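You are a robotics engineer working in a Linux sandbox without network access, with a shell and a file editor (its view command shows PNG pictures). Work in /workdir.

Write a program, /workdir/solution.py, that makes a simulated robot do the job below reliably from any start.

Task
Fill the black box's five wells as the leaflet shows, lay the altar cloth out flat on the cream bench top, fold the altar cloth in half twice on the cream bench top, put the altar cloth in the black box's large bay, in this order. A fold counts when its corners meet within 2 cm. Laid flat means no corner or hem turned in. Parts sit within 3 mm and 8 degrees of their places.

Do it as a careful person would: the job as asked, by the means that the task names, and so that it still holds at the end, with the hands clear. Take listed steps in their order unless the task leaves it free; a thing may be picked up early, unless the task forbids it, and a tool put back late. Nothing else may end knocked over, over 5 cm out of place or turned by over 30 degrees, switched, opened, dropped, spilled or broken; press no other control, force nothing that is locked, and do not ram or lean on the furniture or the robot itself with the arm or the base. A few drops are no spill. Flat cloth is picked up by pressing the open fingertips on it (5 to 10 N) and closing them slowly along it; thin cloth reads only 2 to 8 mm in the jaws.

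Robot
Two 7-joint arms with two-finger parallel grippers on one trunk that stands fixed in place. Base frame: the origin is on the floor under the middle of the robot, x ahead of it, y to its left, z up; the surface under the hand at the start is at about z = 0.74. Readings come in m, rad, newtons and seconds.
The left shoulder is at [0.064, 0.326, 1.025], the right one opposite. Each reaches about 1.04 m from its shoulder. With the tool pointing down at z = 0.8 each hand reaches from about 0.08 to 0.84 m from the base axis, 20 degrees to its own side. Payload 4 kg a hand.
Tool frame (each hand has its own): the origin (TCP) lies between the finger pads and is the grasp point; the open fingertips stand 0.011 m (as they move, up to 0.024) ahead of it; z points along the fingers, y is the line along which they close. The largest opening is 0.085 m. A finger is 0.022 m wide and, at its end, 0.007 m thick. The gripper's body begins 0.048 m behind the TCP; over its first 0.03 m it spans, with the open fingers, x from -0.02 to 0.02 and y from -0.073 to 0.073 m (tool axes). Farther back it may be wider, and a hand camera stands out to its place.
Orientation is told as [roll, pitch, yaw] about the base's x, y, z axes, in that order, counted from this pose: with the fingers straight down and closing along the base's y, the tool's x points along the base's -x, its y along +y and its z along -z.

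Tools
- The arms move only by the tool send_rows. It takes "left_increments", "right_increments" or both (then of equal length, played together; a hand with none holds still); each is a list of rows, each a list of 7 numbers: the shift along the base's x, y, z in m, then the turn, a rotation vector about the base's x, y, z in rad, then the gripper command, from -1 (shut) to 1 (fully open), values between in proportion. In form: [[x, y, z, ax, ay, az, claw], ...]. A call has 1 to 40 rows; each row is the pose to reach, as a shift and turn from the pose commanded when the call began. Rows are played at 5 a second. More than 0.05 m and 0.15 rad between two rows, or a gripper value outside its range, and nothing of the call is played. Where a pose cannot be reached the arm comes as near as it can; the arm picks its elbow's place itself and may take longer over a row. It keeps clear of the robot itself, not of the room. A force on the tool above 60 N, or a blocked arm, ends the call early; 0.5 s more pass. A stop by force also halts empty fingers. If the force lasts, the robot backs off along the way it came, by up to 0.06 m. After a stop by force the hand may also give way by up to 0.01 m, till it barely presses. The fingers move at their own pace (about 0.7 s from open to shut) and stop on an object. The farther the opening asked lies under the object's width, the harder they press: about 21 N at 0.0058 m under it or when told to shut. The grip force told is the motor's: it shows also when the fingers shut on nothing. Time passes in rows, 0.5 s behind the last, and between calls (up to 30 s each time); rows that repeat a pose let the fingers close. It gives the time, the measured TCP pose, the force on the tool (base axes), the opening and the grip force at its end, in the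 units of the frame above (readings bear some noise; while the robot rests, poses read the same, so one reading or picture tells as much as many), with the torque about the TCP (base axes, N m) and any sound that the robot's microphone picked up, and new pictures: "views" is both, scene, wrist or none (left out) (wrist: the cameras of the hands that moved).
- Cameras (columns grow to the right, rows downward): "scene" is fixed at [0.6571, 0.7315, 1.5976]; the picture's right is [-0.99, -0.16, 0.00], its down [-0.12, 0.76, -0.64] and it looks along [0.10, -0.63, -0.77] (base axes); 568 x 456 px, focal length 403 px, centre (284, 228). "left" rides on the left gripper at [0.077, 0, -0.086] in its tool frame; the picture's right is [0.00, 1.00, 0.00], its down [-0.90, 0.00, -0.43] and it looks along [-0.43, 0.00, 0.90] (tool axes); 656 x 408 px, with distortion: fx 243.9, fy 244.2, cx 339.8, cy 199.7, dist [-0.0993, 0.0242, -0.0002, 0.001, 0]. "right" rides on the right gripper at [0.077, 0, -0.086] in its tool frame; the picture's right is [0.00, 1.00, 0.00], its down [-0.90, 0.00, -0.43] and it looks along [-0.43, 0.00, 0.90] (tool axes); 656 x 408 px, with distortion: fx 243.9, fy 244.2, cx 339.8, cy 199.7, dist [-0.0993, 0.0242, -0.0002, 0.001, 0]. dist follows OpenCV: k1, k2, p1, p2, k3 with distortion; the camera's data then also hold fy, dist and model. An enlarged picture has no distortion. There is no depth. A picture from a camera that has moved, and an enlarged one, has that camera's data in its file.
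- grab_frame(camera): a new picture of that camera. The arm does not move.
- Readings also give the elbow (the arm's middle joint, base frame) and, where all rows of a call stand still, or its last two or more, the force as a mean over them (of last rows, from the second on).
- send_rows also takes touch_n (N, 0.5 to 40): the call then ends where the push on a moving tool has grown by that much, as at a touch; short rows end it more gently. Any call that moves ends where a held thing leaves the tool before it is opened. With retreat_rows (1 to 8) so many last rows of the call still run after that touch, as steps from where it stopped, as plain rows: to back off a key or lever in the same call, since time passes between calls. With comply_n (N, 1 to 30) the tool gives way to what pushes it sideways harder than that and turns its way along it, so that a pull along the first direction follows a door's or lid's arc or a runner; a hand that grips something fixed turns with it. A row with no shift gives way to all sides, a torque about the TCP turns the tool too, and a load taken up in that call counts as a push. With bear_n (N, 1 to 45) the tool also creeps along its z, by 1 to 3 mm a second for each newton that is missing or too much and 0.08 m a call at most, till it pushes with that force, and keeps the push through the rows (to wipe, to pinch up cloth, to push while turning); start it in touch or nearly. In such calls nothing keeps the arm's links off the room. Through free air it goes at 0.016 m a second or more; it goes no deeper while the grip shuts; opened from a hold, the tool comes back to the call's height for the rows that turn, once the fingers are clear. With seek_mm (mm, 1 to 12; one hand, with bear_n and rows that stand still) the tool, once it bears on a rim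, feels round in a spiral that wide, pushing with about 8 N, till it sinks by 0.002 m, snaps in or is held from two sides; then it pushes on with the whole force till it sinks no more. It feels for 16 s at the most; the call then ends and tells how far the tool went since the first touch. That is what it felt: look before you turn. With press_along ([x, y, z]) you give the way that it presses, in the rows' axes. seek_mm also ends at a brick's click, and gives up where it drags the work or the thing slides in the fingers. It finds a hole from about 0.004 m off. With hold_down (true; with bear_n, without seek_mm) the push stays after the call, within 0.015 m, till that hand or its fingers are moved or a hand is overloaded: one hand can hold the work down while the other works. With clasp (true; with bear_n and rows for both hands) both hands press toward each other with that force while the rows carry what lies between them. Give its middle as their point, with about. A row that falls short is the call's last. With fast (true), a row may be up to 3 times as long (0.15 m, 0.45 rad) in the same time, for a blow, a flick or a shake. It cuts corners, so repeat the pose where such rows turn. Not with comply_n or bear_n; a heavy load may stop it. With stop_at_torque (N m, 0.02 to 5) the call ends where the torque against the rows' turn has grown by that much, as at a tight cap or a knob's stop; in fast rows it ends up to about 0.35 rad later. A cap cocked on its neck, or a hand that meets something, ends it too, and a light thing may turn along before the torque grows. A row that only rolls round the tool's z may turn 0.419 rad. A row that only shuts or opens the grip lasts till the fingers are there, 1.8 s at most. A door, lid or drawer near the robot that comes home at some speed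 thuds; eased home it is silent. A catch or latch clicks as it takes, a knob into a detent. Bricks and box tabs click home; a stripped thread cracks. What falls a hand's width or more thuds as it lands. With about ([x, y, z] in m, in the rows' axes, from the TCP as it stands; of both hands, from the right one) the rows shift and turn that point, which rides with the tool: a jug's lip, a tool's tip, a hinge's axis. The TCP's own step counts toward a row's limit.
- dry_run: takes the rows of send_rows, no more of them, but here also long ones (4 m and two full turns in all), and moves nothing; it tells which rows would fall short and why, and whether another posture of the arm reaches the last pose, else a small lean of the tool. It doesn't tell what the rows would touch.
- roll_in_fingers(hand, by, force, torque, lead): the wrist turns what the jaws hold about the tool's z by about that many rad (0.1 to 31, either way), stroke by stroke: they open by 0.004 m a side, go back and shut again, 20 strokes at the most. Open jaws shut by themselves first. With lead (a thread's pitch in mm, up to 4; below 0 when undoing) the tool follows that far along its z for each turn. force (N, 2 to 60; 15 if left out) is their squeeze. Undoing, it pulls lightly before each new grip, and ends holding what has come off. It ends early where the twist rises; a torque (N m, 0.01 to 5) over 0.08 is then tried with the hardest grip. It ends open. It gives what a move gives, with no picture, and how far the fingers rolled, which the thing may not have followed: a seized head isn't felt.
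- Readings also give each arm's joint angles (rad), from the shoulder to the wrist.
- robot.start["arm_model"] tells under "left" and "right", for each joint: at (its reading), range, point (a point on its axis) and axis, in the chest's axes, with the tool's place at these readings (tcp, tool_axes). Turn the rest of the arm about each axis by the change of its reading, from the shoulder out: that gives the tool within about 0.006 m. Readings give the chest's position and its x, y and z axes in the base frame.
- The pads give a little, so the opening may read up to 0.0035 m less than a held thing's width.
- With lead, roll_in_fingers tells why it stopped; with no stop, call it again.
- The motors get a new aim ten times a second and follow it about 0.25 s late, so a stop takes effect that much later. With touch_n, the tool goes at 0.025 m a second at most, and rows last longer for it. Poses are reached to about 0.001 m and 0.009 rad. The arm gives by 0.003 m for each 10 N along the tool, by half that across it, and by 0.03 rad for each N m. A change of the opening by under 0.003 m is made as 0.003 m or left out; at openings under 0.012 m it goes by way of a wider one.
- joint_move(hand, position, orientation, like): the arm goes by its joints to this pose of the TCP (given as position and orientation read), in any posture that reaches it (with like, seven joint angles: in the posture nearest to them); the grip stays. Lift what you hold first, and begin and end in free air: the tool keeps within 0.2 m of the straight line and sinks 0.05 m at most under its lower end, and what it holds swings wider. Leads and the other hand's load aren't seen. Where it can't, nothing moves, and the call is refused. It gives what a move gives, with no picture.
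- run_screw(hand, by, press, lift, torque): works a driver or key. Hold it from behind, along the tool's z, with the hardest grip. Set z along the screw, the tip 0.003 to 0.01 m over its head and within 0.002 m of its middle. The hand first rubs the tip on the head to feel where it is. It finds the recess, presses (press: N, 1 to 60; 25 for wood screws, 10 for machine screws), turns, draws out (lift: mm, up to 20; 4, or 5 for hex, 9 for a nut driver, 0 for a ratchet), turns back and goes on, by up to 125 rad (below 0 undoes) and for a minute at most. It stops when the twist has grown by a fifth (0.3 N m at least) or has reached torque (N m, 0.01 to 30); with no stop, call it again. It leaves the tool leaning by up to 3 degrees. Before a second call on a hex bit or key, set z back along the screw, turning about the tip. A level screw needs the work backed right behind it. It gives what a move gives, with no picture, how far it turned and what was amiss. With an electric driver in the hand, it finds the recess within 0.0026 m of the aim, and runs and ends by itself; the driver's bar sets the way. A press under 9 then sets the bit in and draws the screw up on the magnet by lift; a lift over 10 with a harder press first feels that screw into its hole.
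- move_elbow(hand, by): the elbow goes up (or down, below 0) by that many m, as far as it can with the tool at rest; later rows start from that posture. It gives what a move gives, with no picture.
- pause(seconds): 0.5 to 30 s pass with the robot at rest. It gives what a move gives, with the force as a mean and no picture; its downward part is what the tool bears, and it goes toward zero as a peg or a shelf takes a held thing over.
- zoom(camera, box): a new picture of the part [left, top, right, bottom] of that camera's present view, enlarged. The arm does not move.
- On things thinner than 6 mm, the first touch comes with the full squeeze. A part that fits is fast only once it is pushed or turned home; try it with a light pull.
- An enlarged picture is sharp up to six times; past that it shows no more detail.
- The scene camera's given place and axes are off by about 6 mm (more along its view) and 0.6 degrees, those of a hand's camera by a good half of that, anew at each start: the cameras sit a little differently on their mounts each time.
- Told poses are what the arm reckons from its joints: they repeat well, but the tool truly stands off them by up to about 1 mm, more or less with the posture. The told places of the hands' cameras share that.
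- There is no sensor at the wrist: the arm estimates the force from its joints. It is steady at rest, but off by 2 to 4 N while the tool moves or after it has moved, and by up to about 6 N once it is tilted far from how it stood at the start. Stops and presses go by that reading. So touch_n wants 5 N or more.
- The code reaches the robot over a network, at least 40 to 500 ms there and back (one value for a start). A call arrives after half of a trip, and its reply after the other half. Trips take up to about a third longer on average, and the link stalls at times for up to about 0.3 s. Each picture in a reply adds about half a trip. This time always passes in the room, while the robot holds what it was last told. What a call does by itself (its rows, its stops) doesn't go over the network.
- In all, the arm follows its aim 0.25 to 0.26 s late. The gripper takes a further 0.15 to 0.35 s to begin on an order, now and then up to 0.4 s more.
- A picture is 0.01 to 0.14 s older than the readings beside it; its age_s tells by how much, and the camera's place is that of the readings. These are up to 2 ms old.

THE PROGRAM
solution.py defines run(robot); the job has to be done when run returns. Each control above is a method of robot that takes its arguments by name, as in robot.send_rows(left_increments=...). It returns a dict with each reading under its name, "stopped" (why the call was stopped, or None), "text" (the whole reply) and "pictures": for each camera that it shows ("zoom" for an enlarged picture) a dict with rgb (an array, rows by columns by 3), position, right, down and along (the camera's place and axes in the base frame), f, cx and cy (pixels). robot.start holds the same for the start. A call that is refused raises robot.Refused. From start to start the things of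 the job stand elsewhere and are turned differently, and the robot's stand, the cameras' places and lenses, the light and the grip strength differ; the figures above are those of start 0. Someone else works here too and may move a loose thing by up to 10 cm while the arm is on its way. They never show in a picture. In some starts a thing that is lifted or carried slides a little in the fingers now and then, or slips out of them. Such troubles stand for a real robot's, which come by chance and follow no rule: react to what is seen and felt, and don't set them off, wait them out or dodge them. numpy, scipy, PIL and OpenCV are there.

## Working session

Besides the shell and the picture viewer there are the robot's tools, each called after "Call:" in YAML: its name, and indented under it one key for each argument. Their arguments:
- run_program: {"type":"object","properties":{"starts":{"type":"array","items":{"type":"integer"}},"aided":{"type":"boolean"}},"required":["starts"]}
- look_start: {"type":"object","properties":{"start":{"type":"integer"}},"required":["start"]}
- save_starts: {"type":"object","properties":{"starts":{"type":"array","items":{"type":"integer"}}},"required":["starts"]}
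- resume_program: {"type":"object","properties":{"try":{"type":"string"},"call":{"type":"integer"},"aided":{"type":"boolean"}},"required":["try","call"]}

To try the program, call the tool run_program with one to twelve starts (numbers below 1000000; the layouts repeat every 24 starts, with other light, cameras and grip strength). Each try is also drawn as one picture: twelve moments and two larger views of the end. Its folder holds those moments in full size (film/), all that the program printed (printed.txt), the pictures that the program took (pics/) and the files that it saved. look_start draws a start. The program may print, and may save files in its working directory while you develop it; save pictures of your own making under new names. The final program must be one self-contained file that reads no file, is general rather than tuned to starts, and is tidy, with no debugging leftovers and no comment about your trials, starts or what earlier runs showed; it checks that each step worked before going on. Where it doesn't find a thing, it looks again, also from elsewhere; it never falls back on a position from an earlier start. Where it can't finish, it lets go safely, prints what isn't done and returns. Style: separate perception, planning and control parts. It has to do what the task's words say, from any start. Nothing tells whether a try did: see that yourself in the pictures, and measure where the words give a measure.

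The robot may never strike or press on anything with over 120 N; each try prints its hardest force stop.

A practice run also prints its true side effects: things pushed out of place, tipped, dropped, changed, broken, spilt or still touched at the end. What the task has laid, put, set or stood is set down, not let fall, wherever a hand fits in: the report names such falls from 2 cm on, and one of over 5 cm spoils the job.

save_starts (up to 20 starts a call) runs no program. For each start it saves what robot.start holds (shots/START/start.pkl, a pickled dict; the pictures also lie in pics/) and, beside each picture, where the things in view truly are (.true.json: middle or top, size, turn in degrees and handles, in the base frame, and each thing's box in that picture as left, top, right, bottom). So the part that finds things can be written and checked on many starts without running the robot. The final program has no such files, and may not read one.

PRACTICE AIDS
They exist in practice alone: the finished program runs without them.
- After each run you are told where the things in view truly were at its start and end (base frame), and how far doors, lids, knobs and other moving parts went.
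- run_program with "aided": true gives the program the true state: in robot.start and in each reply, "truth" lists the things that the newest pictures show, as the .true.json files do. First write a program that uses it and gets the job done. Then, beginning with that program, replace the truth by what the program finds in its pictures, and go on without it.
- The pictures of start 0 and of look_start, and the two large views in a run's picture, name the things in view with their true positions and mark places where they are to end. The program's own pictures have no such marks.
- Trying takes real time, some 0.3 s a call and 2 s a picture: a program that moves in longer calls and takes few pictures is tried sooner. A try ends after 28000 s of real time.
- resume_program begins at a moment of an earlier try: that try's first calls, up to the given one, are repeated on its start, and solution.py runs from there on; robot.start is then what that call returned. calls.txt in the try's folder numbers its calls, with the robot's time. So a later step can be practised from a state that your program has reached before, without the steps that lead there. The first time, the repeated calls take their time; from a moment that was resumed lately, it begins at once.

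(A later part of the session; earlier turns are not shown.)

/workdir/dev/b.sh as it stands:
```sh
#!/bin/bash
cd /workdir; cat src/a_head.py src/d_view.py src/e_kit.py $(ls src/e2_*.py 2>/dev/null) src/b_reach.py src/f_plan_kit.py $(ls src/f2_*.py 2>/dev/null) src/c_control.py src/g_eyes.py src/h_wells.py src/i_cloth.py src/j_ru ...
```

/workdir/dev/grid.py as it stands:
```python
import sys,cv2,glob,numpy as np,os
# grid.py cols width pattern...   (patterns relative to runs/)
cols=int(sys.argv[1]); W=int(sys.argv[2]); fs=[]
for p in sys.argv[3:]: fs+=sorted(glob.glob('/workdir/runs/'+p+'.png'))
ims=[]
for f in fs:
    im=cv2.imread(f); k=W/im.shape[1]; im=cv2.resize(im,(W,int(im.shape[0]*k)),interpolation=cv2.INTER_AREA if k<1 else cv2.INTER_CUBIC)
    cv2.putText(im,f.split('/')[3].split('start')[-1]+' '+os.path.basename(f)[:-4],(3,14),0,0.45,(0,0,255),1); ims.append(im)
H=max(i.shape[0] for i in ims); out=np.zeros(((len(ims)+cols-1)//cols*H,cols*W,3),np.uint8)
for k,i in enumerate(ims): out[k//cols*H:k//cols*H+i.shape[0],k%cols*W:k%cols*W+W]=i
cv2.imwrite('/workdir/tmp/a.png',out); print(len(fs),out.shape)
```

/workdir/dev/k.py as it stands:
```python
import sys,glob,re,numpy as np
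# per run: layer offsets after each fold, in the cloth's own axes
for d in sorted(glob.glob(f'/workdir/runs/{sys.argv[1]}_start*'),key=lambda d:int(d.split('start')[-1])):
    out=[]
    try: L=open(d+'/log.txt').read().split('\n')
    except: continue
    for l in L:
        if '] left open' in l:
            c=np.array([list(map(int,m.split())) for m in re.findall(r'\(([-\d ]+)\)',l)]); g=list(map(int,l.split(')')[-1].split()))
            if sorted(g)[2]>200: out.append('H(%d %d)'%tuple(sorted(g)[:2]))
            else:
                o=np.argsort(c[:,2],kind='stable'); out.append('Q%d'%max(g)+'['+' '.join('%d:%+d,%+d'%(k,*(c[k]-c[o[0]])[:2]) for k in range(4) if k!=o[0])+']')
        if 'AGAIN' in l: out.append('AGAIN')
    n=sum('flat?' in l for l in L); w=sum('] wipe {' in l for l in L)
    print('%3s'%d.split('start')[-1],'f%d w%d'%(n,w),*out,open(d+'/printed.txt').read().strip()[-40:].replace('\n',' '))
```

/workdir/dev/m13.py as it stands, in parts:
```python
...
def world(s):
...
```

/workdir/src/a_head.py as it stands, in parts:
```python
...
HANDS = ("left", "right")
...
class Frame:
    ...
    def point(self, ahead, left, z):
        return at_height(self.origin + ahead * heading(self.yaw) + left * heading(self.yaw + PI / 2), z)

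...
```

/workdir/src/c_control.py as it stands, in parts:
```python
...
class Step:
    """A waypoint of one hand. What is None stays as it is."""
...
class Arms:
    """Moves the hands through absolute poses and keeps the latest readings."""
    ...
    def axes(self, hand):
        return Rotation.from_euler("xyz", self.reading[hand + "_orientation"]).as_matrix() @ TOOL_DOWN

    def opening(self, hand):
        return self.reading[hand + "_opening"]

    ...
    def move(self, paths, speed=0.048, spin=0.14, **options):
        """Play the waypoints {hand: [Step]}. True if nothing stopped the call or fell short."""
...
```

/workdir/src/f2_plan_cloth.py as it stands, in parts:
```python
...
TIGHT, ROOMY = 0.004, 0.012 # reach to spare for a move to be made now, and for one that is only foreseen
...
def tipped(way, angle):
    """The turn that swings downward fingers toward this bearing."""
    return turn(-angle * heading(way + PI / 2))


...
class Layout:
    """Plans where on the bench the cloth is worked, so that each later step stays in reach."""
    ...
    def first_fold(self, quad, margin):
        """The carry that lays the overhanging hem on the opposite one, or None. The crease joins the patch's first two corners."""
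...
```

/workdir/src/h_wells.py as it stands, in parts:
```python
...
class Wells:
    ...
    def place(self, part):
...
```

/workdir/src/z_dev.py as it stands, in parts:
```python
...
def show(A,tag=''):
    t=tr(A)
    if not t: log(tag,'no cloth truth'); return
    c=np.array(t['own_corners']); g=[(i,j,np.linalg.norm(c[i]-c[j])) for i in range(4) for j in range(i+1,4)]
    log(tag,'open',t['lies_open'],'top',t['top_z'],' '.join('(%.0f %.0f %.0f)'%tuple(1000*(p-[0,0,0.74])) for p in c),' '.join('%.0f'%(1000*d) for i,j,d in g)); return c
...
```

```bash
cd /workdir; python3 dev/k.py 101 | cut -c1-170; python3 dev/f1.py 101; python3 dev/f2.py 101; cut -c1-220 runs/101_start25/log.txt | sed -n '/survey/,$p' | head -70
```

```text
  2 f4 w6 H(5 11) Q12[0:+3,-2 1:+6,+0 2:+3,+0] Q9[0:-1,+0 1:+1,-2 2:+1,+2] The job is done.
  8 f5 w7 H(6 11) Q12[0:+0,+5 1:+0,+0 2:-2,+5] Q15[0:+5,+2 1:+3,+3 2:+6,+12] The job is done.
 10 f6 w8 H(4 11) Q8[0:+3,+0 1:+4,-4 2:+1,-2] Q11[0:+0,+1 1:-2,+4 2:-2,+8] The job is done.
 21 f3 w5 H(10 13) Q12[0:+7,-5 1:+6,-8 2:+6,-5] Q10[0:-3,-2 1:-4,-1 2:-4,+6] The job is done.
 22 f5 w7 H(10 14) Q19[0:+3,+16 2:-6,-1 3:+1,+4] Q18[0:+11,-1 1:-1,+4 2:-2,+11] The job is done.
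 25 f11 w7 H(75 76) AGAIN 
 33 f3 w5 H(10 11) Q13[0:+8,-5 1:+8,-5 2:-3,-7] Q18[0:-2,-4 1:-1,+0 2:-4,+13] The job is done.
 35 f3 w5 H(7 12) Q12[0:+6,-5 1:+9,-2 2:+0,-8] Q15[0:-2,-2 1:+2,-3 2:-7,+8] The job is done.
 41 f3 w5 H(11 13) Q12[1:+0,-4 2:-9,-3 3:-8,-5] Q15[0:+5,-4 1:+5,-3 2:+6,+10] The job is done.
 42 f4 w6 H(2 11) Q10[0:-9,+4 2:-4,+3 3:-9,+5] Q9[0:+1,+2 1:-1,-3 2:+0,+4] The job is done.
 44 f3 w5 H(10 12) Q13[0:+8,-4 1:+8,-10 2:+6,-6] Q9[0:+0,-3 1:-2,-3 2:+0,+4] The job is done.
 47 f3 w5 H(12 14) Q13[0:+8,-4 1:+10,-6 2:+10,-3] Q8[0:-1,-4 1:-1,-5 2:+0,+0] The job is done.
101/2   own01 ov30 hem 313>307>316 | lowx  -2, -3  -2, -3  +7, +3  +7, +3 | lowy +0,+0 | held -44,-41 z38,44 | dx  +2, +3 dy  +4, +3 z 3,11 top 0.751
101/8   own01 ov29 hem 310>305>312 | lowx  -2, -3  -2, -3  -3, +0  -3, +0 | lowy +1,+1 | held -45,-43 z35,43 | dx  -5, +4 dy  +0, +1 z 4,11 top 0.752
101/10  own01 ov30 hem 315>307>313 | lowx  -2, -5  -2, -5  +8, -1  +8, -1 | lowy -2,+1 | held -45,-46 z39,46 | dx  +2, +3 dy  +3, +2 z 3,11 top 0.751
101/21  own01 ov27 hem 312>305>316 | lowx  -2, -2  -2, -2  +4, +4  +4, +8 | lowy -4,-4 | held -46,-41 z42,41 | dx  +5, +3 dy  +8, +7 z 3,11 top 0.751
101/22  own01 ov25 hem 306>302>314 | lowx  -4, -3  -3, -3  -3, -3  -3, -3 | lowy +0,-1 | held -46,-44 z34,41 | dx -13, +5 dy  +3, +2 z 6,10 top 0.758
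101/25  own01 ov26 hem 311>306>320 | lowx  -3, +0  -3, +2  +3, +6  +3, +6 | lowy +0,+1 | held -50,-42 z38,38 | dx -76,-75 dy  +2, +1 z 4, 4 top 0.753
101/33  own01 ov24 hem 306>303>313 | lowx  -2, -3  -2, -3  +4, -3  +4, -3 | lowy -3,-1 | held -45,-42 z41,37 | dx  +5, -1 dy  +8, +4 z 3,11 top 0.751
101/35  own01 ov26 hem 308>303>316 | lowx  -2, -2  -2, -1  +5, -1  +5, -2 | lowy -2,+0 | held -47,-42 z38,36 | dx  +4, -7 dy  +6, +2 z 3,11 top 0.754
101/41  own01 ov25 hem 309>301>313 | lowx  -3, -5  -4, -4  +4, +3  +4, +7 | lowy -3,-2 | held -47,-41 z40,41 | dx  +4, +4 dy +10, +9 z 3,10 top 0.75
101/42  own01 ov30 hem 312>309>316 | lowx  -2, +0  +1, -2  +6, +1  +6, +1 | lowy +1,+2 | held -46,-41 z40,38 | dx  +1, +3 dy  +0, +0 z 3,12 top 0.752
101/44  own01 ov26 hem 310>304>317 | lowx  -2, -2  -3, +0  +3, +3  +4, +4 | lowy -3,-3 | held -47,-42 z40,41 | dx  +5, +4 dy  +8, +6 z 3,11 top 0.751
101/47  own01 ov26 hem 312>303>317 | lowx  -2, -4  -3, -4  +4, +3  +3, +3 | lowy -4,-5 | held -47,-42 z39,40 | dx  +6, +3 dy +10, +9 z 3,11 top 0.751
101/2   3012 l ov30 pre far  +3, -1 near  -4, -1 | low  +0, +0  +0, +0  +0, +0 | held -25, +1 z43 -55, +4 z40 | end  +3, -2  +6, +0  +3, +0 top 0.76
101/8   3012 l ov31 pre far  -1, +5 near  -6, -1 | low  -1, +0  +2, -1  +2, -1 | held -25, +3 z41 -62, +9 z38 | end  +0, +5  +0, +0  -2, +5 top 0.775
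101/10  3012 l ov31 pre far  +2, +0 near  -5, +0 | low  +0, +0  +1, +0  +0, +0 | held -28, +1 z43 -59, +2 z36 | end  +3, +0  +4, -4  +1, -2 top 0.76
101/21  3012 l ov26 pre far  +7, -5 near  +2, +0 | low  +0, +0  +2, +0  +2, +0 | held -11, +0 z35 -53, +0 z36 | end  +7, -5  +6, -8  +6, -5 top 0.758
101/22  3012 l ov31 pre far  +2,+13 near  -3, -2 | low  -1, +0  +3, +0  +3, +0 | held -22, +0 z39 -58, +4 z33 | end  +2,+12  -1, -4  -7, -5 top 0.762
101/33  3012 l ov33 pre far  +8, -4 near  -4, +3 | low  +0, +0  +4, +0  +3, +0 | held -15, +2 z44 -39, -5 z40 | end  +8, -5  +8, -5  -3, -7 top 0.765
101/35  3012 l ov29 pre far  +6, -4 near  -4, +8 | low  +0, +0  +3, +0  +3, +0 | held -11, +8 z40 -19, -5 z41 | end  +6, -5  +9, -2  +0, -8 top 0.768
101/41  3012 l ov28 pre far  +7, +5 near  +2, -2 | low  +0, +0  +3, -1  +3, -1 | held  -9, +7 z37 -63, +6 z36 | end  +8, +5  +8, +1  -1, +2 top 0.775
101/42  3012 l ov30 pre far  +0, +0 near  -6, +1 | low  -1, +0  -5, +0  -5, +0 | held -29, +1 z44 -55, +1 z37 | end  +0, -1  +9, -5  +5, -2 top 0.762
101/44  3012 l ov27 pre far  +8, -5 near  -1, -2 | low  +0, +0  +1, +0  +1, +0 | held -12, +0 z38 -52, +1 z37 | end  +8, -4  +8,-10  +6, -6 top 0.759
101/47  3012 l ov29 pre far  +9, -4 near  +2, +0 | low  +0, +0  +0, +0  +0, +0 | held -13, +1 z39 -50, +1 z41 | end  +8, -4 +10, -6 +10, -3 top 0.76
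[175.1] survey open 0.33 top 0.812 (628 423 2) (646 276 1) (698 228 1) (849 380 1) 148 207 225 71 228 214
[175.1] flat? False 0.33 dep 0.071 (807 403 m0.6) (630 387 m0.2) (646 277 m1.0) (699 229 m1.0) (850 307 m0.7) (847 381 m0.7)
[175.1] wipe {'left': ([0.718, 0.25], [0.702, 0.068])}
[190.1] wiped open 0.68 top 0.784 (635 442 1) (571 296 1) (701 41 1) (897 271 1) 159 406 313 286 327 302
[195.1] survey open 0.68 top 0.784 (635 442 1) (571 296 1) (699 42 1) (898 272 1) 159 405 313 284 328 304
[195.1] flat? False 0.65 dep 0.113 (636 440 m1.0) (573 296 m0.8) (699 45 m0.9) (895 272 m0.9)
[195.1] wipe {'left': ([0.601, 0.299], [0.581, -0.05]), 'right': ([0.702, 0.072], [0.862, -0.049])}
[209.2] wiped open 0.94 top 0.756 (537 218 1) (601 -75 1) (887 -63 1) (848 245 1) 300 449 312 286 404 310
[213.7] survey open 0.95 top 0.758 (537 215 1) (598 -81 1) (882 -66 1) (848 245 1) 302 445 312 284 411 313
[213.7] flat? False 0.92 dep 0.018 (847 243 m0.9) (539 214 m1.0) (599 -80 m0.8) (881 -63 m0.8)
[213.7] wipe {'right': ([0.599, -0.052], [0.581, -0.065]), 'left': ([0.828, 0.223], [0.862, 0.216])}
[226.5] wiped open 0.93 top 0.757 (572 225 1) (580 -81 0) (874 -79 1) (888 236 7) 306 429 316 294 442 315
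[230.5] survey open 0.93 top 0.758 (566 219 1) (581 -87 1) (866 -84 1) (877 226 1) 306 426 311 285 431 310
[230.5] flat? False 0.90 dep 0.025 (874 225 m1.0) (568 218 m1.0) (582 -85 m0.9) (865 -81 m0.8)
[230.5] wipe {'left': ([0.587, 0.197], [0.581, 0.216]), 'right': ([0.846, -0.061], [0.862, -0.064])}
[242.0] wiped open 1.0 top 0.752 (561 237 1) (575 -79 1) (884 -86 1) (879 227 1) 316 457 318 309 431 313
[246.2] survey open 0.99 top 0.752 (563 235 1) (575 -79 1) (881 -84 1) (879 228 1) 314 450 316 306 432 312
[246.2] flat? True 0.95 dep 0.007 (876 227 m0.9) (564 233 m1.0) (575 -76 m0.9) (879 -82 m0.9)
[246.2] carry first_fold None [[0.0246, 0.231], [0.0325, -0.0737], [0.3432, -0.0852], [0.3392, 0.228]]
[246.2] wipe {'left': ([0.618, 0.212], [0.566, 0.217]), 'right': ([0.626, -0.053], [0.567, -0.051])}
[257.8] wiped open 0.98 top 0.747 (520 239 -14) (522 -71 -15) (828 -81 1) (831 234 1) 310 444 311 307 434 315
[261.6] survey open 0.98 top 0.748 (520 239 -17) (523 -72 -17) (827 -80 1) (829 234 1) 311 443 310 305 433 314
[261.6] fit [0.6685, 0.0797, 0.0222] [0.0006, 0.0022, 0.0035]
[261.6] carry first_fold ['left', 'right'] [[-0.0298, 0.2356], [-0.023, -0.0691], [0.2876, -0.0818], [0.2848, 0.2315]]
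[274.4] flap [('left', 0.002, ([-1. ,  1. ,  0.9])), ('right', 0.002, ([-1.4,  0.8,  0.9]))]
[274.4]  open 0.99 top 0.757 (510 234 14) (515 -72 17) (827 -80 1) (826 236 1) 306 446 316 313 438 316
[278.2] lifted True open 0.57 top 0.892 (656 237 149) (660 -82 152) (829 -79 1) (826 235 1) 319 389 225 227 388 314
[278.2] [([-1.6, -1.4,  0.6]), ([-0.6,  3.3,  0.6])]
[281.2] laid True open 0.51 top 0.778 (779 236 38) (785 -84 38) (833 -79 1) (832 234 1) 320 322 65 61 324 313
[281.2] [([-0.3, -4.7, -0.7]), ([-1.1,  4.1,  1.1])]
[295.8] left open 0.51 top 0.753 (756 236 4) (758 -78 4) (833 -79 1) (832 234 1) 314 324 76 75 321 313
[299.4] survey open 0.51 top 0.753 (756 236 4) (758 -78 4) (833 -79 1) (832 234 1) 314 324 76 75 321 313
[299.4] neat? [0.3154, 0.1553, 0.3133, 0.1544] 0.0063 gaps [0.0, 0.0, 0.0, 0.0] [[0.6759, 0.2338], [0.6775, -0.0815], [0.8328, -0.0785], [0.8303, 0.2348]]
[299.4] lines 845
[299.4] beyond False
[299.4] AGAIN after 1
[302.8] survey open 0.51 top 0.753 (756 236 4) (758 -78 4) (833 -79 1) (832 234 1) 314 324 76 75 321 313
[302.8] flat? False 0.49 dep 0.006 (830 235 m1.0) (676 235 m1.0) (679 -82 m1.0) (832 -78 m1.0)
[302.8] wipe {'left': ([0.81, 0.215], [0.703, 0.35])}
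[317.4] wiped open 0.52 top 0.755 (652 330 4) (811 60 4) (877 97 1) (708 365 1) 313 324 66 76 322 317
[322.4] survey open 0.52 top 0.753 (650 332 4) (811 61 4) (877 98 1) (714 367 1) 315 326 73 76 321 315
[322.4] flat? False 0.49 dep 0.005 (712 366 m0.9) (583 290 m1.0) (745 19 m0.9) (874 99 m0.9)
[322.4] wipe {'right': ([0.751, 0.046], [0.701, -0.079])}
[334.7] wiped open 0.52 top 0.751 (638 217 4) (762 -71 4) (833 -41 1) (707 244 1) 314 323 74 77 320 312
[337.9] survey open 0.52 top 0.752 (638 217 4) (762 -72 4) (833 -42 1) (707 244 1) 314 324 74 77 321 313
[337.9] flat? False 0.49 dep 0.005 (705 243 m0.9) (567 185 m1.0) (694 -105 m0.8) (831 -41 m0.9)
[358.5] eased [0.0027]
[364.2] hang open 0.11 top 1.181 (709 -111 400) (688 -221 159) (722 -190 128) (681 -106 298) 266 284 106 55 181 194
[369.9] laid open 0.32 top 0.784 (720 299 13) (676 25 5) (698 30 1) (621 218 1) 278 270 128 23 201 203
[372.4] released open 0.32 top 0.784 (730 300 5) (676 24 5) (698 29 1) (621 218 1) 281 273 136 23 202 204
[376.4] survey open 0.32 top 0.784 (730 300 5) (676 24 5) (698 29 1) (621 218 1) 281 273 136 23 202 204
[376.4] flat? False 0.31 dep 0.035 (699 336 m0.2) (622 219 m0.7) (677 24 m0.7)
[392.9] eased [0.0027]
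[401.9] hang open 0.17 top 1.18 (741 -115 172) (687 -100 429) (694 -102 158) (669 -191 39) 263 51 169 271 401 151
[407.2] laid open 0.55 top 0.779 (696 102 1) (683 323 15) (668 146 1) (747 -71 8) 222 52 180 178 399 231
[409.6] released open 0.57 top 0.777 (696 103 1) (700 341 12) (669 147 1) (747 -71 8) 238 52 181 197 415 232
[414.3] survey open 0.57 top 0.777 (696 103 1) (700 341 12) (669 147 1) (747 -71 8) 238 52 181 197 415 232
[414.3] flat? False 0.57 dep 0.091 (703 345 m0.4) (748 -72 m1.0)
[414.3] spread 0.375 {'right': ([0.74, -0.038], -0.85, (0.6)), 'left': ([0.712, 0.312], -1.36, (0.35))}
[434.7] eased [0.0024, 0.0031]
[440.2] stretched 0.3742 [([1.3, 0.3, 1.5]), ([-0.5, -1.1,  0.4])] [0.0027, 0.0024]
[440.2]  open 0.35 top 0.862 (711 113 3) (694 333 114) (670 156 10) (739 -56 75) 247 60 186 207 394 232
[443.1] hang open 0.24 top 1.02 (494 105 91) (533 319 278) (506 136 60) (531 -74 239) 287 45 235 286 395 277
[448.1] laid open 0.44 top 0.787 (641 101 3) (796 319 22) (622 134 1) (793 -67 9) 268 38 227 255 386 264
[451.2] released open 0.47 top 0.775 (642 101 5) (815 325 30) (622 135 1) (813 -78 15) 284 40 248 272 403 286
[455.2] survey open 0.47 top 0.775 (642 101 5) (815 325 30) (622 135 1) (813 -78 15) 284 40 248 272 403 286
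[455.2] flat? False 0.47 dep 0.140 (830 338 m0.0) (624 135 m1.0) (822 -81 m0.9)
[455.2] spread 0.245 {'left': ([0.658, 0.133], -0.06, (0.35)), 'right': ([0.817, -0.047], 1.23, (0.6))}
[475.7] eased [0.0024, 0.0037]
```

```bash
cd /workdir && awk '$2>272 && $2<300' runs/101_start25/calls.txt; grep "edge" runs/101_start25/log.txt | cut -c1-250; awk '$2>228 && $2<256' runs/100_start22/calls.txt; grep "edge" runs/100_start22/log.txt | cut -c1-250; cat > dev/m35.py <<'E'
from m13 import *
bench,box,c=world(1)
q=np.array([bench.point(a,b,0.742) for a,b in [[-0.0298, 0.2356], [-0.023, -0.0691], [0.2876, -0.0818], [0.2848, 0.2315]]])
C=Layout(bench,box,'right',True).first_fold(q,TIGHT)
for P in C.grip[-1:]+C.lift+C.lay+C.leave: print({h:(p[0].round(3).tolist(),p[1][:,2].round(2).tolist(),p[1][:,1].round(2).tolist()) for h,p in P.items()})
E
cd dev; python3 m35.py
```

```text
124 274.4 s send_rows
125 278.2 s send_rows
126 281.2 s send_rows
127 286.7 s send_rows
128 291.4 s joint_move
129 295.8 s joint_move
130 299.4 s send_rows
131 299.9 s grab_frame
[170.8] edge Frame(origin=([ 0.5348393 , -0.00393069,  0.        ]), yaw=(-0.0073491653808931265)) Frame(origin=([5.38652223e-01, 5.35041715e-04, 0.00000000e+00]), yaw=(0.0009932968187182439))
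129 230.2 s send_rows
130 234.3 s send_rows
131 237.6 s send_rows
132 242.7 s send_rows
133 248.1 s joint_move
134 252.1 s joint_move
135 255.6 s send_rows
136 255.7 s grab_frame
137 255.9 s zoom
[129.2] edge Frame(origin=([ 5.37174251e-01, -3.68467784e-04,  0.00000000e+00]), yaw=(-0.0006859370603155881)) Frame(origin=([ 0.53733788, -0.0009214 ,  0.        ]), yaw=(-0.0017147468342545574))
{'left': ([0.513, 0.207, 0.758], [0.81, 0.23, -0.54], [-0.52, -0.15, -0.84]), 'right': ([0.516, -0.047, 0.758], [0.84, -0.01, -0.54], [0.54, -0.01, 0.84])}
{'left': ([0.576, 0.215, 0.842], [0.61, 0.24, -0.75], [-0.74, -0.15, -0.65]), 'right': ([0.576, -0.056, 0.843], [0.64, -0.01, -0.76], [0.76, -0.01, 0.64])}
{'left': ([0.661, 0.213, 0.889], [0.27, 0.24, -0.93], [-0.94, -0.14, -0.31]), 'right': ([0.662, -0.058, 0.892], [0.3, -0.01, -0.96], [0.96, -0.02, 0.3])}
{'left': ([0.738, 0.212, 0.843], [0.22, 0.24, -0.94], [-0.95, -0.14, -0.26]), 'right': ([0.741, -0.059, 0.845], [0.25, -0.0, -0.97], [0.97, -0.02, 0.25])}
{'left': ([0.785, 0.211, 0.779], [0.22, 0.24, -0.94], [-0.95, -0.14, -0.26]), 'right': ([0.786, -0.06, 0.779], [0.25, -0.0, -0.97], [0.97, -0.02, 0.25])}
{'left': ([0.823, 0.211, 0.787], [0.22, 0.24, -0.94], [-0.95, -0.14, -0.26]), 'right': ([0.822, -0.061, 0.787], [0.34, -0.01, -0.94], [0.94, -0.02, 0.34])}
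{'left': ([0.828, 0.21, 0.828], [0.27, 0.24, -0.93], [-0.94, -0.14, -0.31]), 'right': ([0.828, -0.061, 0.829], [0.34, -0.01, -0.94], [0.94, -0.02, 0.34])}
```

```bash
cd /workdir && cat > dev/e65.py <<'E'
LOUD[0]=True
VAR=1
def run(robot):
    A=Arms(robot); _ARMS[0]=A; show(A,'start')
    P={h:(A.place(h),A.axes(h)) for h in HANDS}
    def to(dx,dz,o=None,rows=1): return {h:Step(P[h][0]+[dx,0,dz],P[h][1],o,rows) for h in HANDS}
    def play(*steps): A.move({h:[s[h] for s in steps] for h in HANDS})
    def pic(tag):
        for h in HANDS: robot.grab_frame(camera=h)
        show(A,tag+' %.4f %.4f'%(A.opening('left'),A.opening('right')))
    if VAR==1:
        pic('held')
        play(to(0,0),to(0,0,0.014),to(0,0,rows=3)); pic('open')
        play(to(0.019,0.004,0.032,4)); pic('half')
        play(to(0.038,0.008,0.05,4)); pic('full')
        play(to(0.044,0.05,0.05,3)); pic('up')
E
dev/b.sh e65
```

```text
(no output)
```

Call:
resume_program:
  try: "101_start25"
  call: 126
  aided: true

```text
start 25: the program ran to its end; ended at 300 s after 14 calls; force stops 0; side effects: ak cloth is still touched; picture: runs/102_start25/film.png
truly, at the start (base frame, m): altar kit box middle [0.777, -0.287, 0.757], turned -93.0 degrees; votive candle middle [0.584, -0.336, 0.769], turned -88.0 degrees; moon oil bottle middle [0.59, -0.274, 0.779], turned -99.0 degrees; rose salt jar middle [0.646, -0.513, 0.771], turned -117.0 degrees; jade point middle [0.601, -0.149, 0.776], turned -100.0 degrees; incense tube middle [0.605, -0.385, 0.772], turned -84.0 degrees; altar cloth middle [0.727, 0.349, 0.761], its own corners [[0.628, 0.423, 0.742], [0.646, 0.276, 0.741], [0.698, 0.228, 0.741], [0.849, 0.38, 0.741]], 33% lying open; cream bench top top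 [0.9, 0.05, 0.74], turned -180.0 degrees; black box's large bay top [0.778, -0.261, 0.744], turned 177.0 degrees
truly, at the end (base frame, m): altar kit box middle [0.775, -0.284, 0.757], turned -93.0 degrees; votive candle middle [0.85, -0.394, 0.781], turned 162.0 degrees; moon oil bottle middle [0.808, -0.391, 0.791], turned -99.0 degrees; rose salt jar middle [0.768, -0.388, 0.783], turned -117.0 degrees; jade point middle [0.726, -0.387, 0.788], turned -123.0 degrees; incense tube middle [0.688, -0.384, 0.784], turned -84.0 degrees; altar cloth middle [0.753, 0.077, 0.743], its own corners [[0.757, 0.235, 0.744], [0.802, -0.059, 0.788], [0.836, -0.078, 0.741], [0.832, 0.234, 0.741]], 51% lying open; cream bench top top [0.9, 0.05, 0.74], turned -180.0 degrees; black box's large bay top [0.777, -0.258, 0.744], turned 177.0 degrees; leaflet middle [1.07, -0.071, 0.873], turned -82.0 degrees
[281.2] start open 0.51 top 0.778 (779 236 38) (785 -84 38) (833 -79 1) (832 234 1) 320 322 65 61 324 313
[281.2] held 0.0020 0.0020 open 0.51 top 0.778 (779 236 38) (785 -84 38) (833 -79 1) (832 234 1) 320 322 65 61 324 313
[285.8] open 0.0139 0.0139 open 0.51 top 0.788 (783 224 48) (778 -67 44) (833 -79 1) (832 234 1) 291 311 69 71 309 313
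[289.0] half 0.0323 0.0323 open 0.51 top 0.792 (797 213 52) (789 -61 46) (833 -79 1) (832 234 1) 274 299 65 65 301 313
[292.2] stop None ['right hand out of reach, approached as far as the arm can: row 4 (row 4: joint 4 at its end (1 is at the shoulder); short by 0.005 m and 0.0 rad)']
[292.2] full 0.0507 0.0503 open 0.51 top 0.789 (813 218 49) (796 -64 45) (836 -78 1) (832 234 1) 283 301 54 61 303 312
[298.5] stop None ['right hand out of reach, approached as far as the arm can: row 2 (row 2: joint 4 at its end (1 is at the shoulder); short by 0.016 m and 0.017 rad)']
[298.5] up 0.0445 0.0445 open 0.51 top 0.788 (757 235 4) (802 -59 48) (836 -78 1) (832 234 1) 301 323 75 61 298 312
```

```bash
cd /workdir && ls runs/102_start25/pics | grep png | tr '\n' ' '; python3 dev/grid.py 4 400 '102_start25/pics/*_left' '102_start25/pics/*_right'
```

```text
158_left.png 159_right.png 162_left.png 163_right.png 165_left.png 166_right.png 168_left.png 169_right.png 171_left.png 172_right.png 10 (744, 1600, 3)
```

View /workdir/tmp/a.png

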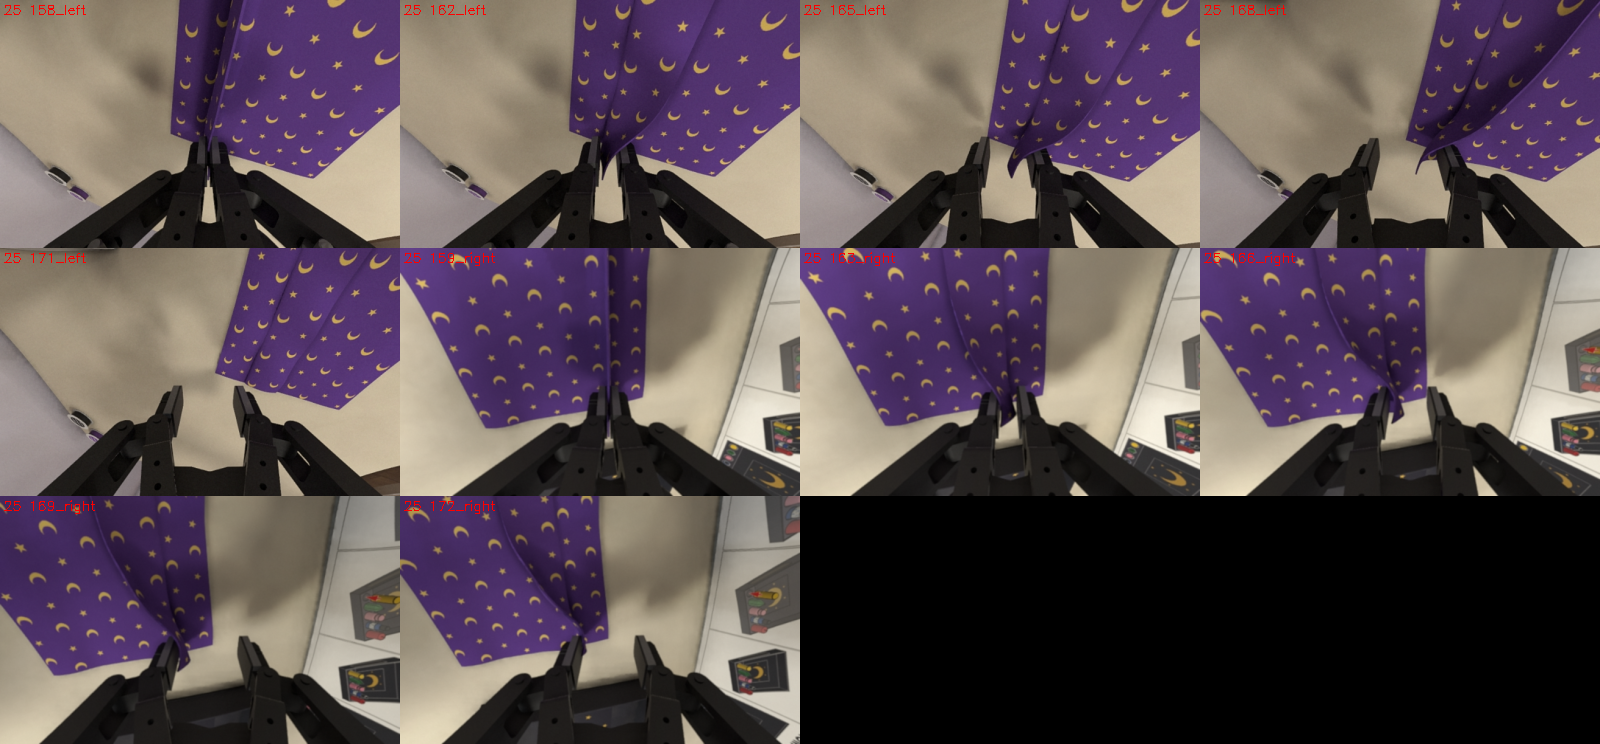

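```bash
cd /workdir && cat src/b_reach.py | sed -n 1,70p; cat > dev/e65.py <<'E'
LOUD[0]=True
import os
def variant():
    try:
        n=int(open('/workdir/tmp/var.txt').read()); open('/workdir/tmp/var.txt','w').write(str(n+1)); return n
    except Exception as e: print('no var',e); return 0
# rise, tilt left, tilt right, dx
V=[(0.008,0.25,0.25,0),(0.0,0.0,0.15,0),(0.008,0.35,0.35,0),(0.016,0.35,0.35,0)]
def run(robot):
    A=Arms(robot); _ARMS[0]=A; v=V[variant()]; print(v)
    P={h:(A.place(h)+0.024*A.axes(h)[:,2],A.axes(h)) for h in HANDS}
    def to(dx,dz,tl,tr,o=None,rows=1):
        out={}
        for h,t in zip(HANDS,(tl,tr)):
            ax=tipped(0,t-0.25)@P[h][1]; out[h]=Step(P[h][0]+[dx,0,dz]-0.024*ax[:,2],ax,o,rows)
        return out
    def play(*steps): A.move({h:[s[h] for s in steps] for h in HANDS})
    dz,tl,tr,dx=v
    play(to(-0.02,0.03,tl,tr),to(dx,dz,tl,tr,rows=3),to(dx,dz,tl,tr)); show(A,'held')
    play(to(dx,dz,tl,tr,0.014),to(dx,dz,tl,tr,rows=3),to(0.038,0.008,max(tl,0.15),0.36,0.05,8),to(0.038,0.008,max(tl,0.15),0.36),to(0.044,0.05,0.3,0.42,0.05,3),to(0.02,0.14,0.3,0.42)); show(A,'end')
E
dev/b.sh e65; echo 0 > tmp/var.txt
```

```text
# ======================================================================================
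# Planning: reach
# ======================================================================================

SHOULDER = {"left": np.array([0.06, 0.33, 1.025]), "right": np.array([0.06, -0.33, 1.025])}
OUTWARD = {"left": 1.0, "right": -1.0}
WRIST_TO_TCP, UPPER_ARM, FOREARM = 0.3095, 0.42, 0.314
CAMERA_SEAT = np.array([0.077, 0.0, -0.086])
PLUMB_LEAN = 0.445  # the lean at which a hand's camera looks straight down


def nearer_hand(point):
    return min(HANDS, key=lambda hand: span(point, SHOULDER[hand]))


def rest_pose(hand):
    return SHOULDER[hand] + [0.38, 0.1 * OUTWARD[hand], 0.0], tool(0.0, 0.2)


def wrist_offset(hand, at, axes):
    return at - WRIST_TO_TCP * axes[:, 2] - SHOULDER[hand]


def forearm_bearing(hand, at, axes):
    return bearing(wrist_offset(hand, at, axes) + 0.05 * heading(0.0)) - 0.25 * OUTWARD[hand]


def free_facing(hand, at, axes, facing):
    """The same facing, counted within the last joint's range."""
    middle = forearm_bearing(hand, at, axes)
    return middle + wrap(facing - middle)


def forearm_way(wrist):
    """The forearm's direction, elbow up, with the wrist at this offset from the shoulder."""
    length, level = np.linalg.norm(wrist), np.hypot(wrist[0], wrist[1])
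    dip = np.arccos(np.clip((length ** 2 + FOREARM ** 2 - UPPER_ARM ** 2) / (2 * length * FOREARM), -1, 1))
    slope = np.arctan2(wrist[2], level) - dip
    return np.array([wrist[0] / level * np.cos(slope), wrist[1] / level * np.cos(slope), np.sin(slope)])


def spare_reach(hand, at, axes, most_twist=2.6):
    """The room in metres that the pose leaves to the arm's nearest limit; below 0 it is out of reach."""
    wrist = wrist_offset(hand, at, axes)
    length = np.linalg.norm(wrist)
    if length > UPPER_ARM + FOREARM:
        return UPPER_ARM + FOREARM - 0.004 - length
    bend = np.arccos(np.clip(forearm_way(wrist) @ axes[:, 2], -1, 1))
    twist = abs(wrap(swing_and_facing(axes)[1] - forearm_bearing(hand, at, axes)))
    return min(UPPER_ARM + FOREARM - 0.004 - length, length - 0.255, 0.2 * (2.0 - bend), 0.2 * (most_twist - twist))


def easy_posture(hand, at):
    inward = -OUTWARD[hand] * bearing(at - SHOULDER[hand])
    return [inward - 0.4, 0.6, -0.6, 1.4, 0.3, 1.5, -0.4]


def viewpoint(hand, target, distance, facings, leans=(PLUMB_LEAN, 0.6, 0.75, 0.9, 1.05, 1.2), ahead=0.0):
    """The first pose in reach whose camera has the target at this distance, `ahead` rad above its axis."""
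    for lean, facing in itertools.product(leans, facings):
        axes = tool(facing, lean)
        slant = lean - PLUMB_LEAN + ahead
        camera = target + distance * (np.cos(slant) * UP - np.sin(slant) * heading(facing))
        at = camera - axes @ CAMERA_SEAT
        if spare_reach(hand, at, axes) > 0.005:
            return at, axes
    return None
```

Call:
resume_program:
  try: "101_start25"
  call: 126
  aided: true

```text
start 25: the program ran to its end; ended at 289 s after 2 calls; force stops 0; side effects: none; picture: runs/103_start25/film.png
truly, at the start (base frame, m): altar kit box middle [0.777, -0.287, 0.757], turned -93.0 degrees; votive candle middle [0.584, -0.336, 0.769], turned -88.0 degrees; moon oil bottle middle [0.59, -0.274, 0.779], turned -99.0 degrees; rose salt jar middle [0.646, -0.513, 0.771], turned -117.0 degrees; jade point middle [0.601, -0.149, 0.776], turned -100.0 degrees; incense tube middle [0.605, -0.385, 0.772], turned -84.0 degrees; altar cloth middle [0.727, 0.349, 0.761], its own corners [[0.628, 0.423, 0.742], [0.646, 0.276, 0.741], [0.698, 0.228, 0.741], [0.849, 0.38, 0.741]], 33% lying open; cream bench top top [0.9, 0.05, 0.74], turned -180.0 degrees; black box's large bay top [0.778, -0.261, 0.744], turned 177.0 degrees
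truly, at the end (base frame, m): altar kit box middle [0.775, -0.284, 0.757], turned -93.0 degrees; votive candle middle [0.85, -0.394, 0.781], turned 162.0 degrees; moon oil bottle middle [0.808, -0.391, 0.791], turned -99.0 degrees; rose salt jar middle [0.768, -0.388, 0.783], turned -117.0 degrees; jade point middle [0.726, -0.387, 0.788], turned -123.0 degrees; incense tube middle [0.688, -0.384, 0.784], turned -84.0 degrees; altar cloth middle [0.752, 0.076, 0.742], its own corners [[0.755, 0.235, 0.744], [0.76, -0.079, 0.744], [0.834, -0.081, 0.741], [0.835, 0.232, 0.741]], 51% lying open; cream bench top top [0.9, 0.05, 0.74], turned -180.0 degrees; black box's large bay top [0.777, -0.258, 0.744], turned 177.0 degrees; leaflet middle [1.07, -0.071, 0.873], turned -82.0 degrees
(0.008, 0.25, 0.25, 0)
[283.2] held open 0.51 top 0.786 (779 236 46) (784 -84 46) (833 -80 1) (833 234 1) 320 324 70 67 325 314
[288.9] end open 0.51 top 0.753 (755 235 4) (760 -79 4) (834 -81 1) (835 232 1) 314 326 80 74 320 313
```

```bash
cd /workdir && cat tmp/var.txt; sed -i 's/^V=.*/V=[(0.008,0.25,0.25,0),(0.0,0.0,0.15,0),(0.006,0.12,0.2,0),(0.02,0.25,0.25,0.005)]/' dev/e65.py; dev/b.sh e65
```

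```text
1
```

Call:
resume_program:
  try: "101_start25"
  call: 126
  aided: true

```text
start 25: the program ran to its end; ended at 285 s after 2 calls; force stops 0; side effects: ak cloth is still touched; picture: runs/104_start25/film.png
truly, at the start (base frame, m): altar kit box middle [0.777, -0.287, 0.757], turned -93.0 degrees; votive candle middle [0.584, -0.336, 0.769], turned -88.0 degrees; moon oil bottle middle [0.59, -0.274, 0.779], turned -99.0 degrees; rose salt jar middle [0.646, -0.513, 0.771], turned -117.0 degrees; jade point middle [0.601, -0.149, 0.776], turned -100.0 degrees; incense tube middle [0.605, -0.385, 0.772], turned -84.0 degrees; altar cloth middle [0.727, 0.349, 0.761], its own corners [[0.628, 0.423, 0.742], [0.646, 0.276, 0.741], [0.698, 0.228, 0.741], [0.849, 0.38, 0.741]], 33% lying open; cream bench top top [0.9, 0.05, 0.74], turned -180.0 degrees; black box's large bay top [0.778, -0.261, 0.744], turned 177.0 degrees
truly, at the end (base frame, m): altar kit box middle [0.775, -0.284, 0.757], turned -93.0 degrees; votive candle middle [0.85, -0.394, 0.781], turned 162.0 degrees; moon oil bottle middle [0.808, -0.391, 0.791], turned -99.0 degrees; rose salt jar middle [0.768, -0.388, 0.783], turned -117.0 degrees; jade point middle [0.726, -0.387, 0.788], turned -123.0 degrees; incense tube middle [0.688, -0.384, 0.784], turned -84.0 degrees; altar cloth middle [0.75, 0.078, 0.742], its own corners [[0.75, 0.237, 0.744], [0.795, -0.048, 0.768], [0.833, -0.079, 0.741], [0.832, 0.234, 0.741]], 51% lying open; cream bench top top [0.9, 0.05, 0.74], turned -180.0 degrees; black box's large bay top [0.777, -0.258, 0.744], turned 177.0 degrees; leaflet middle [1.07, -0.071, 0.873], turned -82.0 degrees
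(0.0, 0.0, 0.15, 0)
[283.1] stop None ['left hand out of reach, approached as far as the arm can: row 2 (row 2: joint 4 at its end (1 is at the shoulder); short by 0.004 m and 0.035 rad)']
[283.1] held open 0.51 top 0.808 (766 236 65) (766 -84 68) (833 -79 1) (832 234 1) 320 328 92 95 332 313
[285.1] stop None ['left hand out of reach, approached as far as the arm can: row 1 (row 1: joint 4 at its end (1 is at the shoulder); short by 0.03 m and 0.035 rad)']
[285.1] end open 0.51 top 0.768 (750 237 4) (795 -48 28) (833 -79 1) (832 234 1) 290 327 82 56 286 313
```

Call:
resume_program:
  try: "101_start25"
  call: 126
  aided: true

```text
start 25: the program ran to its end; ended at 287 s after 2 calls; force stops 0; side effects: ak cloth is still touched; picture: runs/105_start25/film.png
truly, at the start (base frame, m): altar kit box middle [0.777, -0.287, 0.757], turned -93.0 degrees; votive candle middle [0.584, -0.336, 0.769], turned -88.0 degrees; moon oil bottle middle [0.59, -0.274, 0.779], turned -99.0 degrees; rose salt jar middle [0.646, -0.513, 0.771], turned -117.0 degrees; jade point middle [0.601, -0.149, 0.776], turned -100.0 degrees; incense tube middle [0.605, -0.385, 0.772], turned -84.0 degrees; altar cloth middle [0.727, 0.349, 0.761], its own corners [[0.628, 0.423, 0.742], [0.646, 0.276, 0.741], [0.698, 0.228, 0.741], [0.849, 0.38, 0.741]], 33% lying open; cream bench top top [0.9, 0.05, 0.74], turned -180.0 degrees; black box's large bay top [0.778, -0.261, 0.744], turned 177.0 degrees
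truly, at the end (base frame, m): altar kit box middle [0.775, -0.284, 0.757], turned -93.0 degrees; votive candle middle [0.85, -0.394, 0.781], turned 162.0 degrees; moon oil bottle middle [0.808, -0.391, 0.791], turned -99.0 degrees; rose salt jar middle [0.768, -0.388, 0.783], turned -117.0 degrees; jade point middle [0.726, -0.387, 0.788], turned -123.0 degrees; incense tube middle [0.688, -0.384, 0.784], turned -84.0 degrees; altar cloth middle [0.757, 0.077, 0.742], its own corners [[0.819, 0.225, 0.771], [0.832, -0.077, 0.751], [0.833, -0.08, 0.741], [0.833, 0.234, 0.741]], 51% lying open; cream bench top top [0.9, 0.05, 0.74], turned -180.0 degrees; black box's large bay top [0.777, -0.258, 0.744], turned 177.0 degrees; leaflet middle [1.07, -0.071, 0.873], turned -82.0 degrees
(0.006, 0.12, 0.2, 0)
[283.4] held open 0.51 top 0.785 (783 236 45) (786 -84 44) (833 -80 1) (833 234 1) 320 323 67 64 324 314
[286.3] stop None ['left hand out of reach, approached as far as the arm can: row 9 (row 9: joint 4 at its end (1 is at the shoulder); short by 0.005 m and 0.0 rad)']
[286.3] end open 0.51 top 0.771 (819 226 31) (832 -77 11) (833 -80 1) (833 234 1) 304 308 34 10 311 314
```

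Call:
resume_program:
  try: "101_start25"
  call: 126
  aided: true

```text
start 25: the program ran to its end; ended at 289 s after 2 calls; force stops 0; side effects: none; picture: runs/106_start25/film.png
truly, at the start (base frame, m): altar kit box middle [0.777, -0.287, 0.757], turned -93.0 degrees; votive candle middle [0.584, -0.336, 0.769], turned -88.0 degrees; moon oil bottle middle [0.59, -0.274, 0.779], turned -99.0 degrees; rose salt jar middle [0.646, -0.513, 0.771], turned -117.0 degrees; jade point middle [0.601, -0.149, 0.776], turned -100.0 degrees; incense tube middle [0.605, -0.385, 0.772], turned -84.0 degrees; altar cloth middle [0.727, 0.349, 0.761], its own corners [[0.628, 0.423, 0.742], [0.646, 0.276, 0.741], [0.698, 0.228, 0.741], [0.849, 0.38, 0.741]], 33% lying open; cream bench top top [0.9, 0.05, 0.74], turned -180.0 degrees; black box's large bay top [0.778, -0.261, 0.744], turned 177.0 degrees
truly, at the end (base frame, m): altar kit box middle [0.775, -0.284, 0.757], turned -93.0 degrees; votive candle middle [0.85, -0.394, 0.781], turned 162.0 degrees; moon oil bottle middle [0.808, -0.391, 0.791], turned -99.0 degrees; rose salt jar middle [0.768, -0.388, 0.783], turned -117.0 degrees; jade point middle [0.726, -0.387, 0.788], turned -123.0 degrees; incense tube middle [0.688, -0.384, 0.784], turned -84.0 degrees; altar cloth middle [0.758, 0.078, 0.742], its own corners [[0.763, 0.235, 0.745], [0.769, -0.075, 0.759], [0.84, -0.08, 0.741], [0.841, 0.234, 0.741]], 51% lying open; cream bench top top [0.9, 0.05, 0.74], turned -180.0 degrees; black box's large bay top [0.777, -0.258, 0.744], turned 177.0 degrees; leaflet middle [1.07, -0.071, 0.873], turned -82.0 degrees
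(0.02, 0.25, 0.25, 0.005)
[283.2] held open 0.51 top 0.798 (784 236 58) (790 -83 58) (840 -80 1) (840 234 1) 319 326 80 76 326 314
[288.5] end open 0.51 top 0.761 (763 235 5) (769 -75 19) (840 -80 1) (841 234 1) 310 324 78 73 318 314
```

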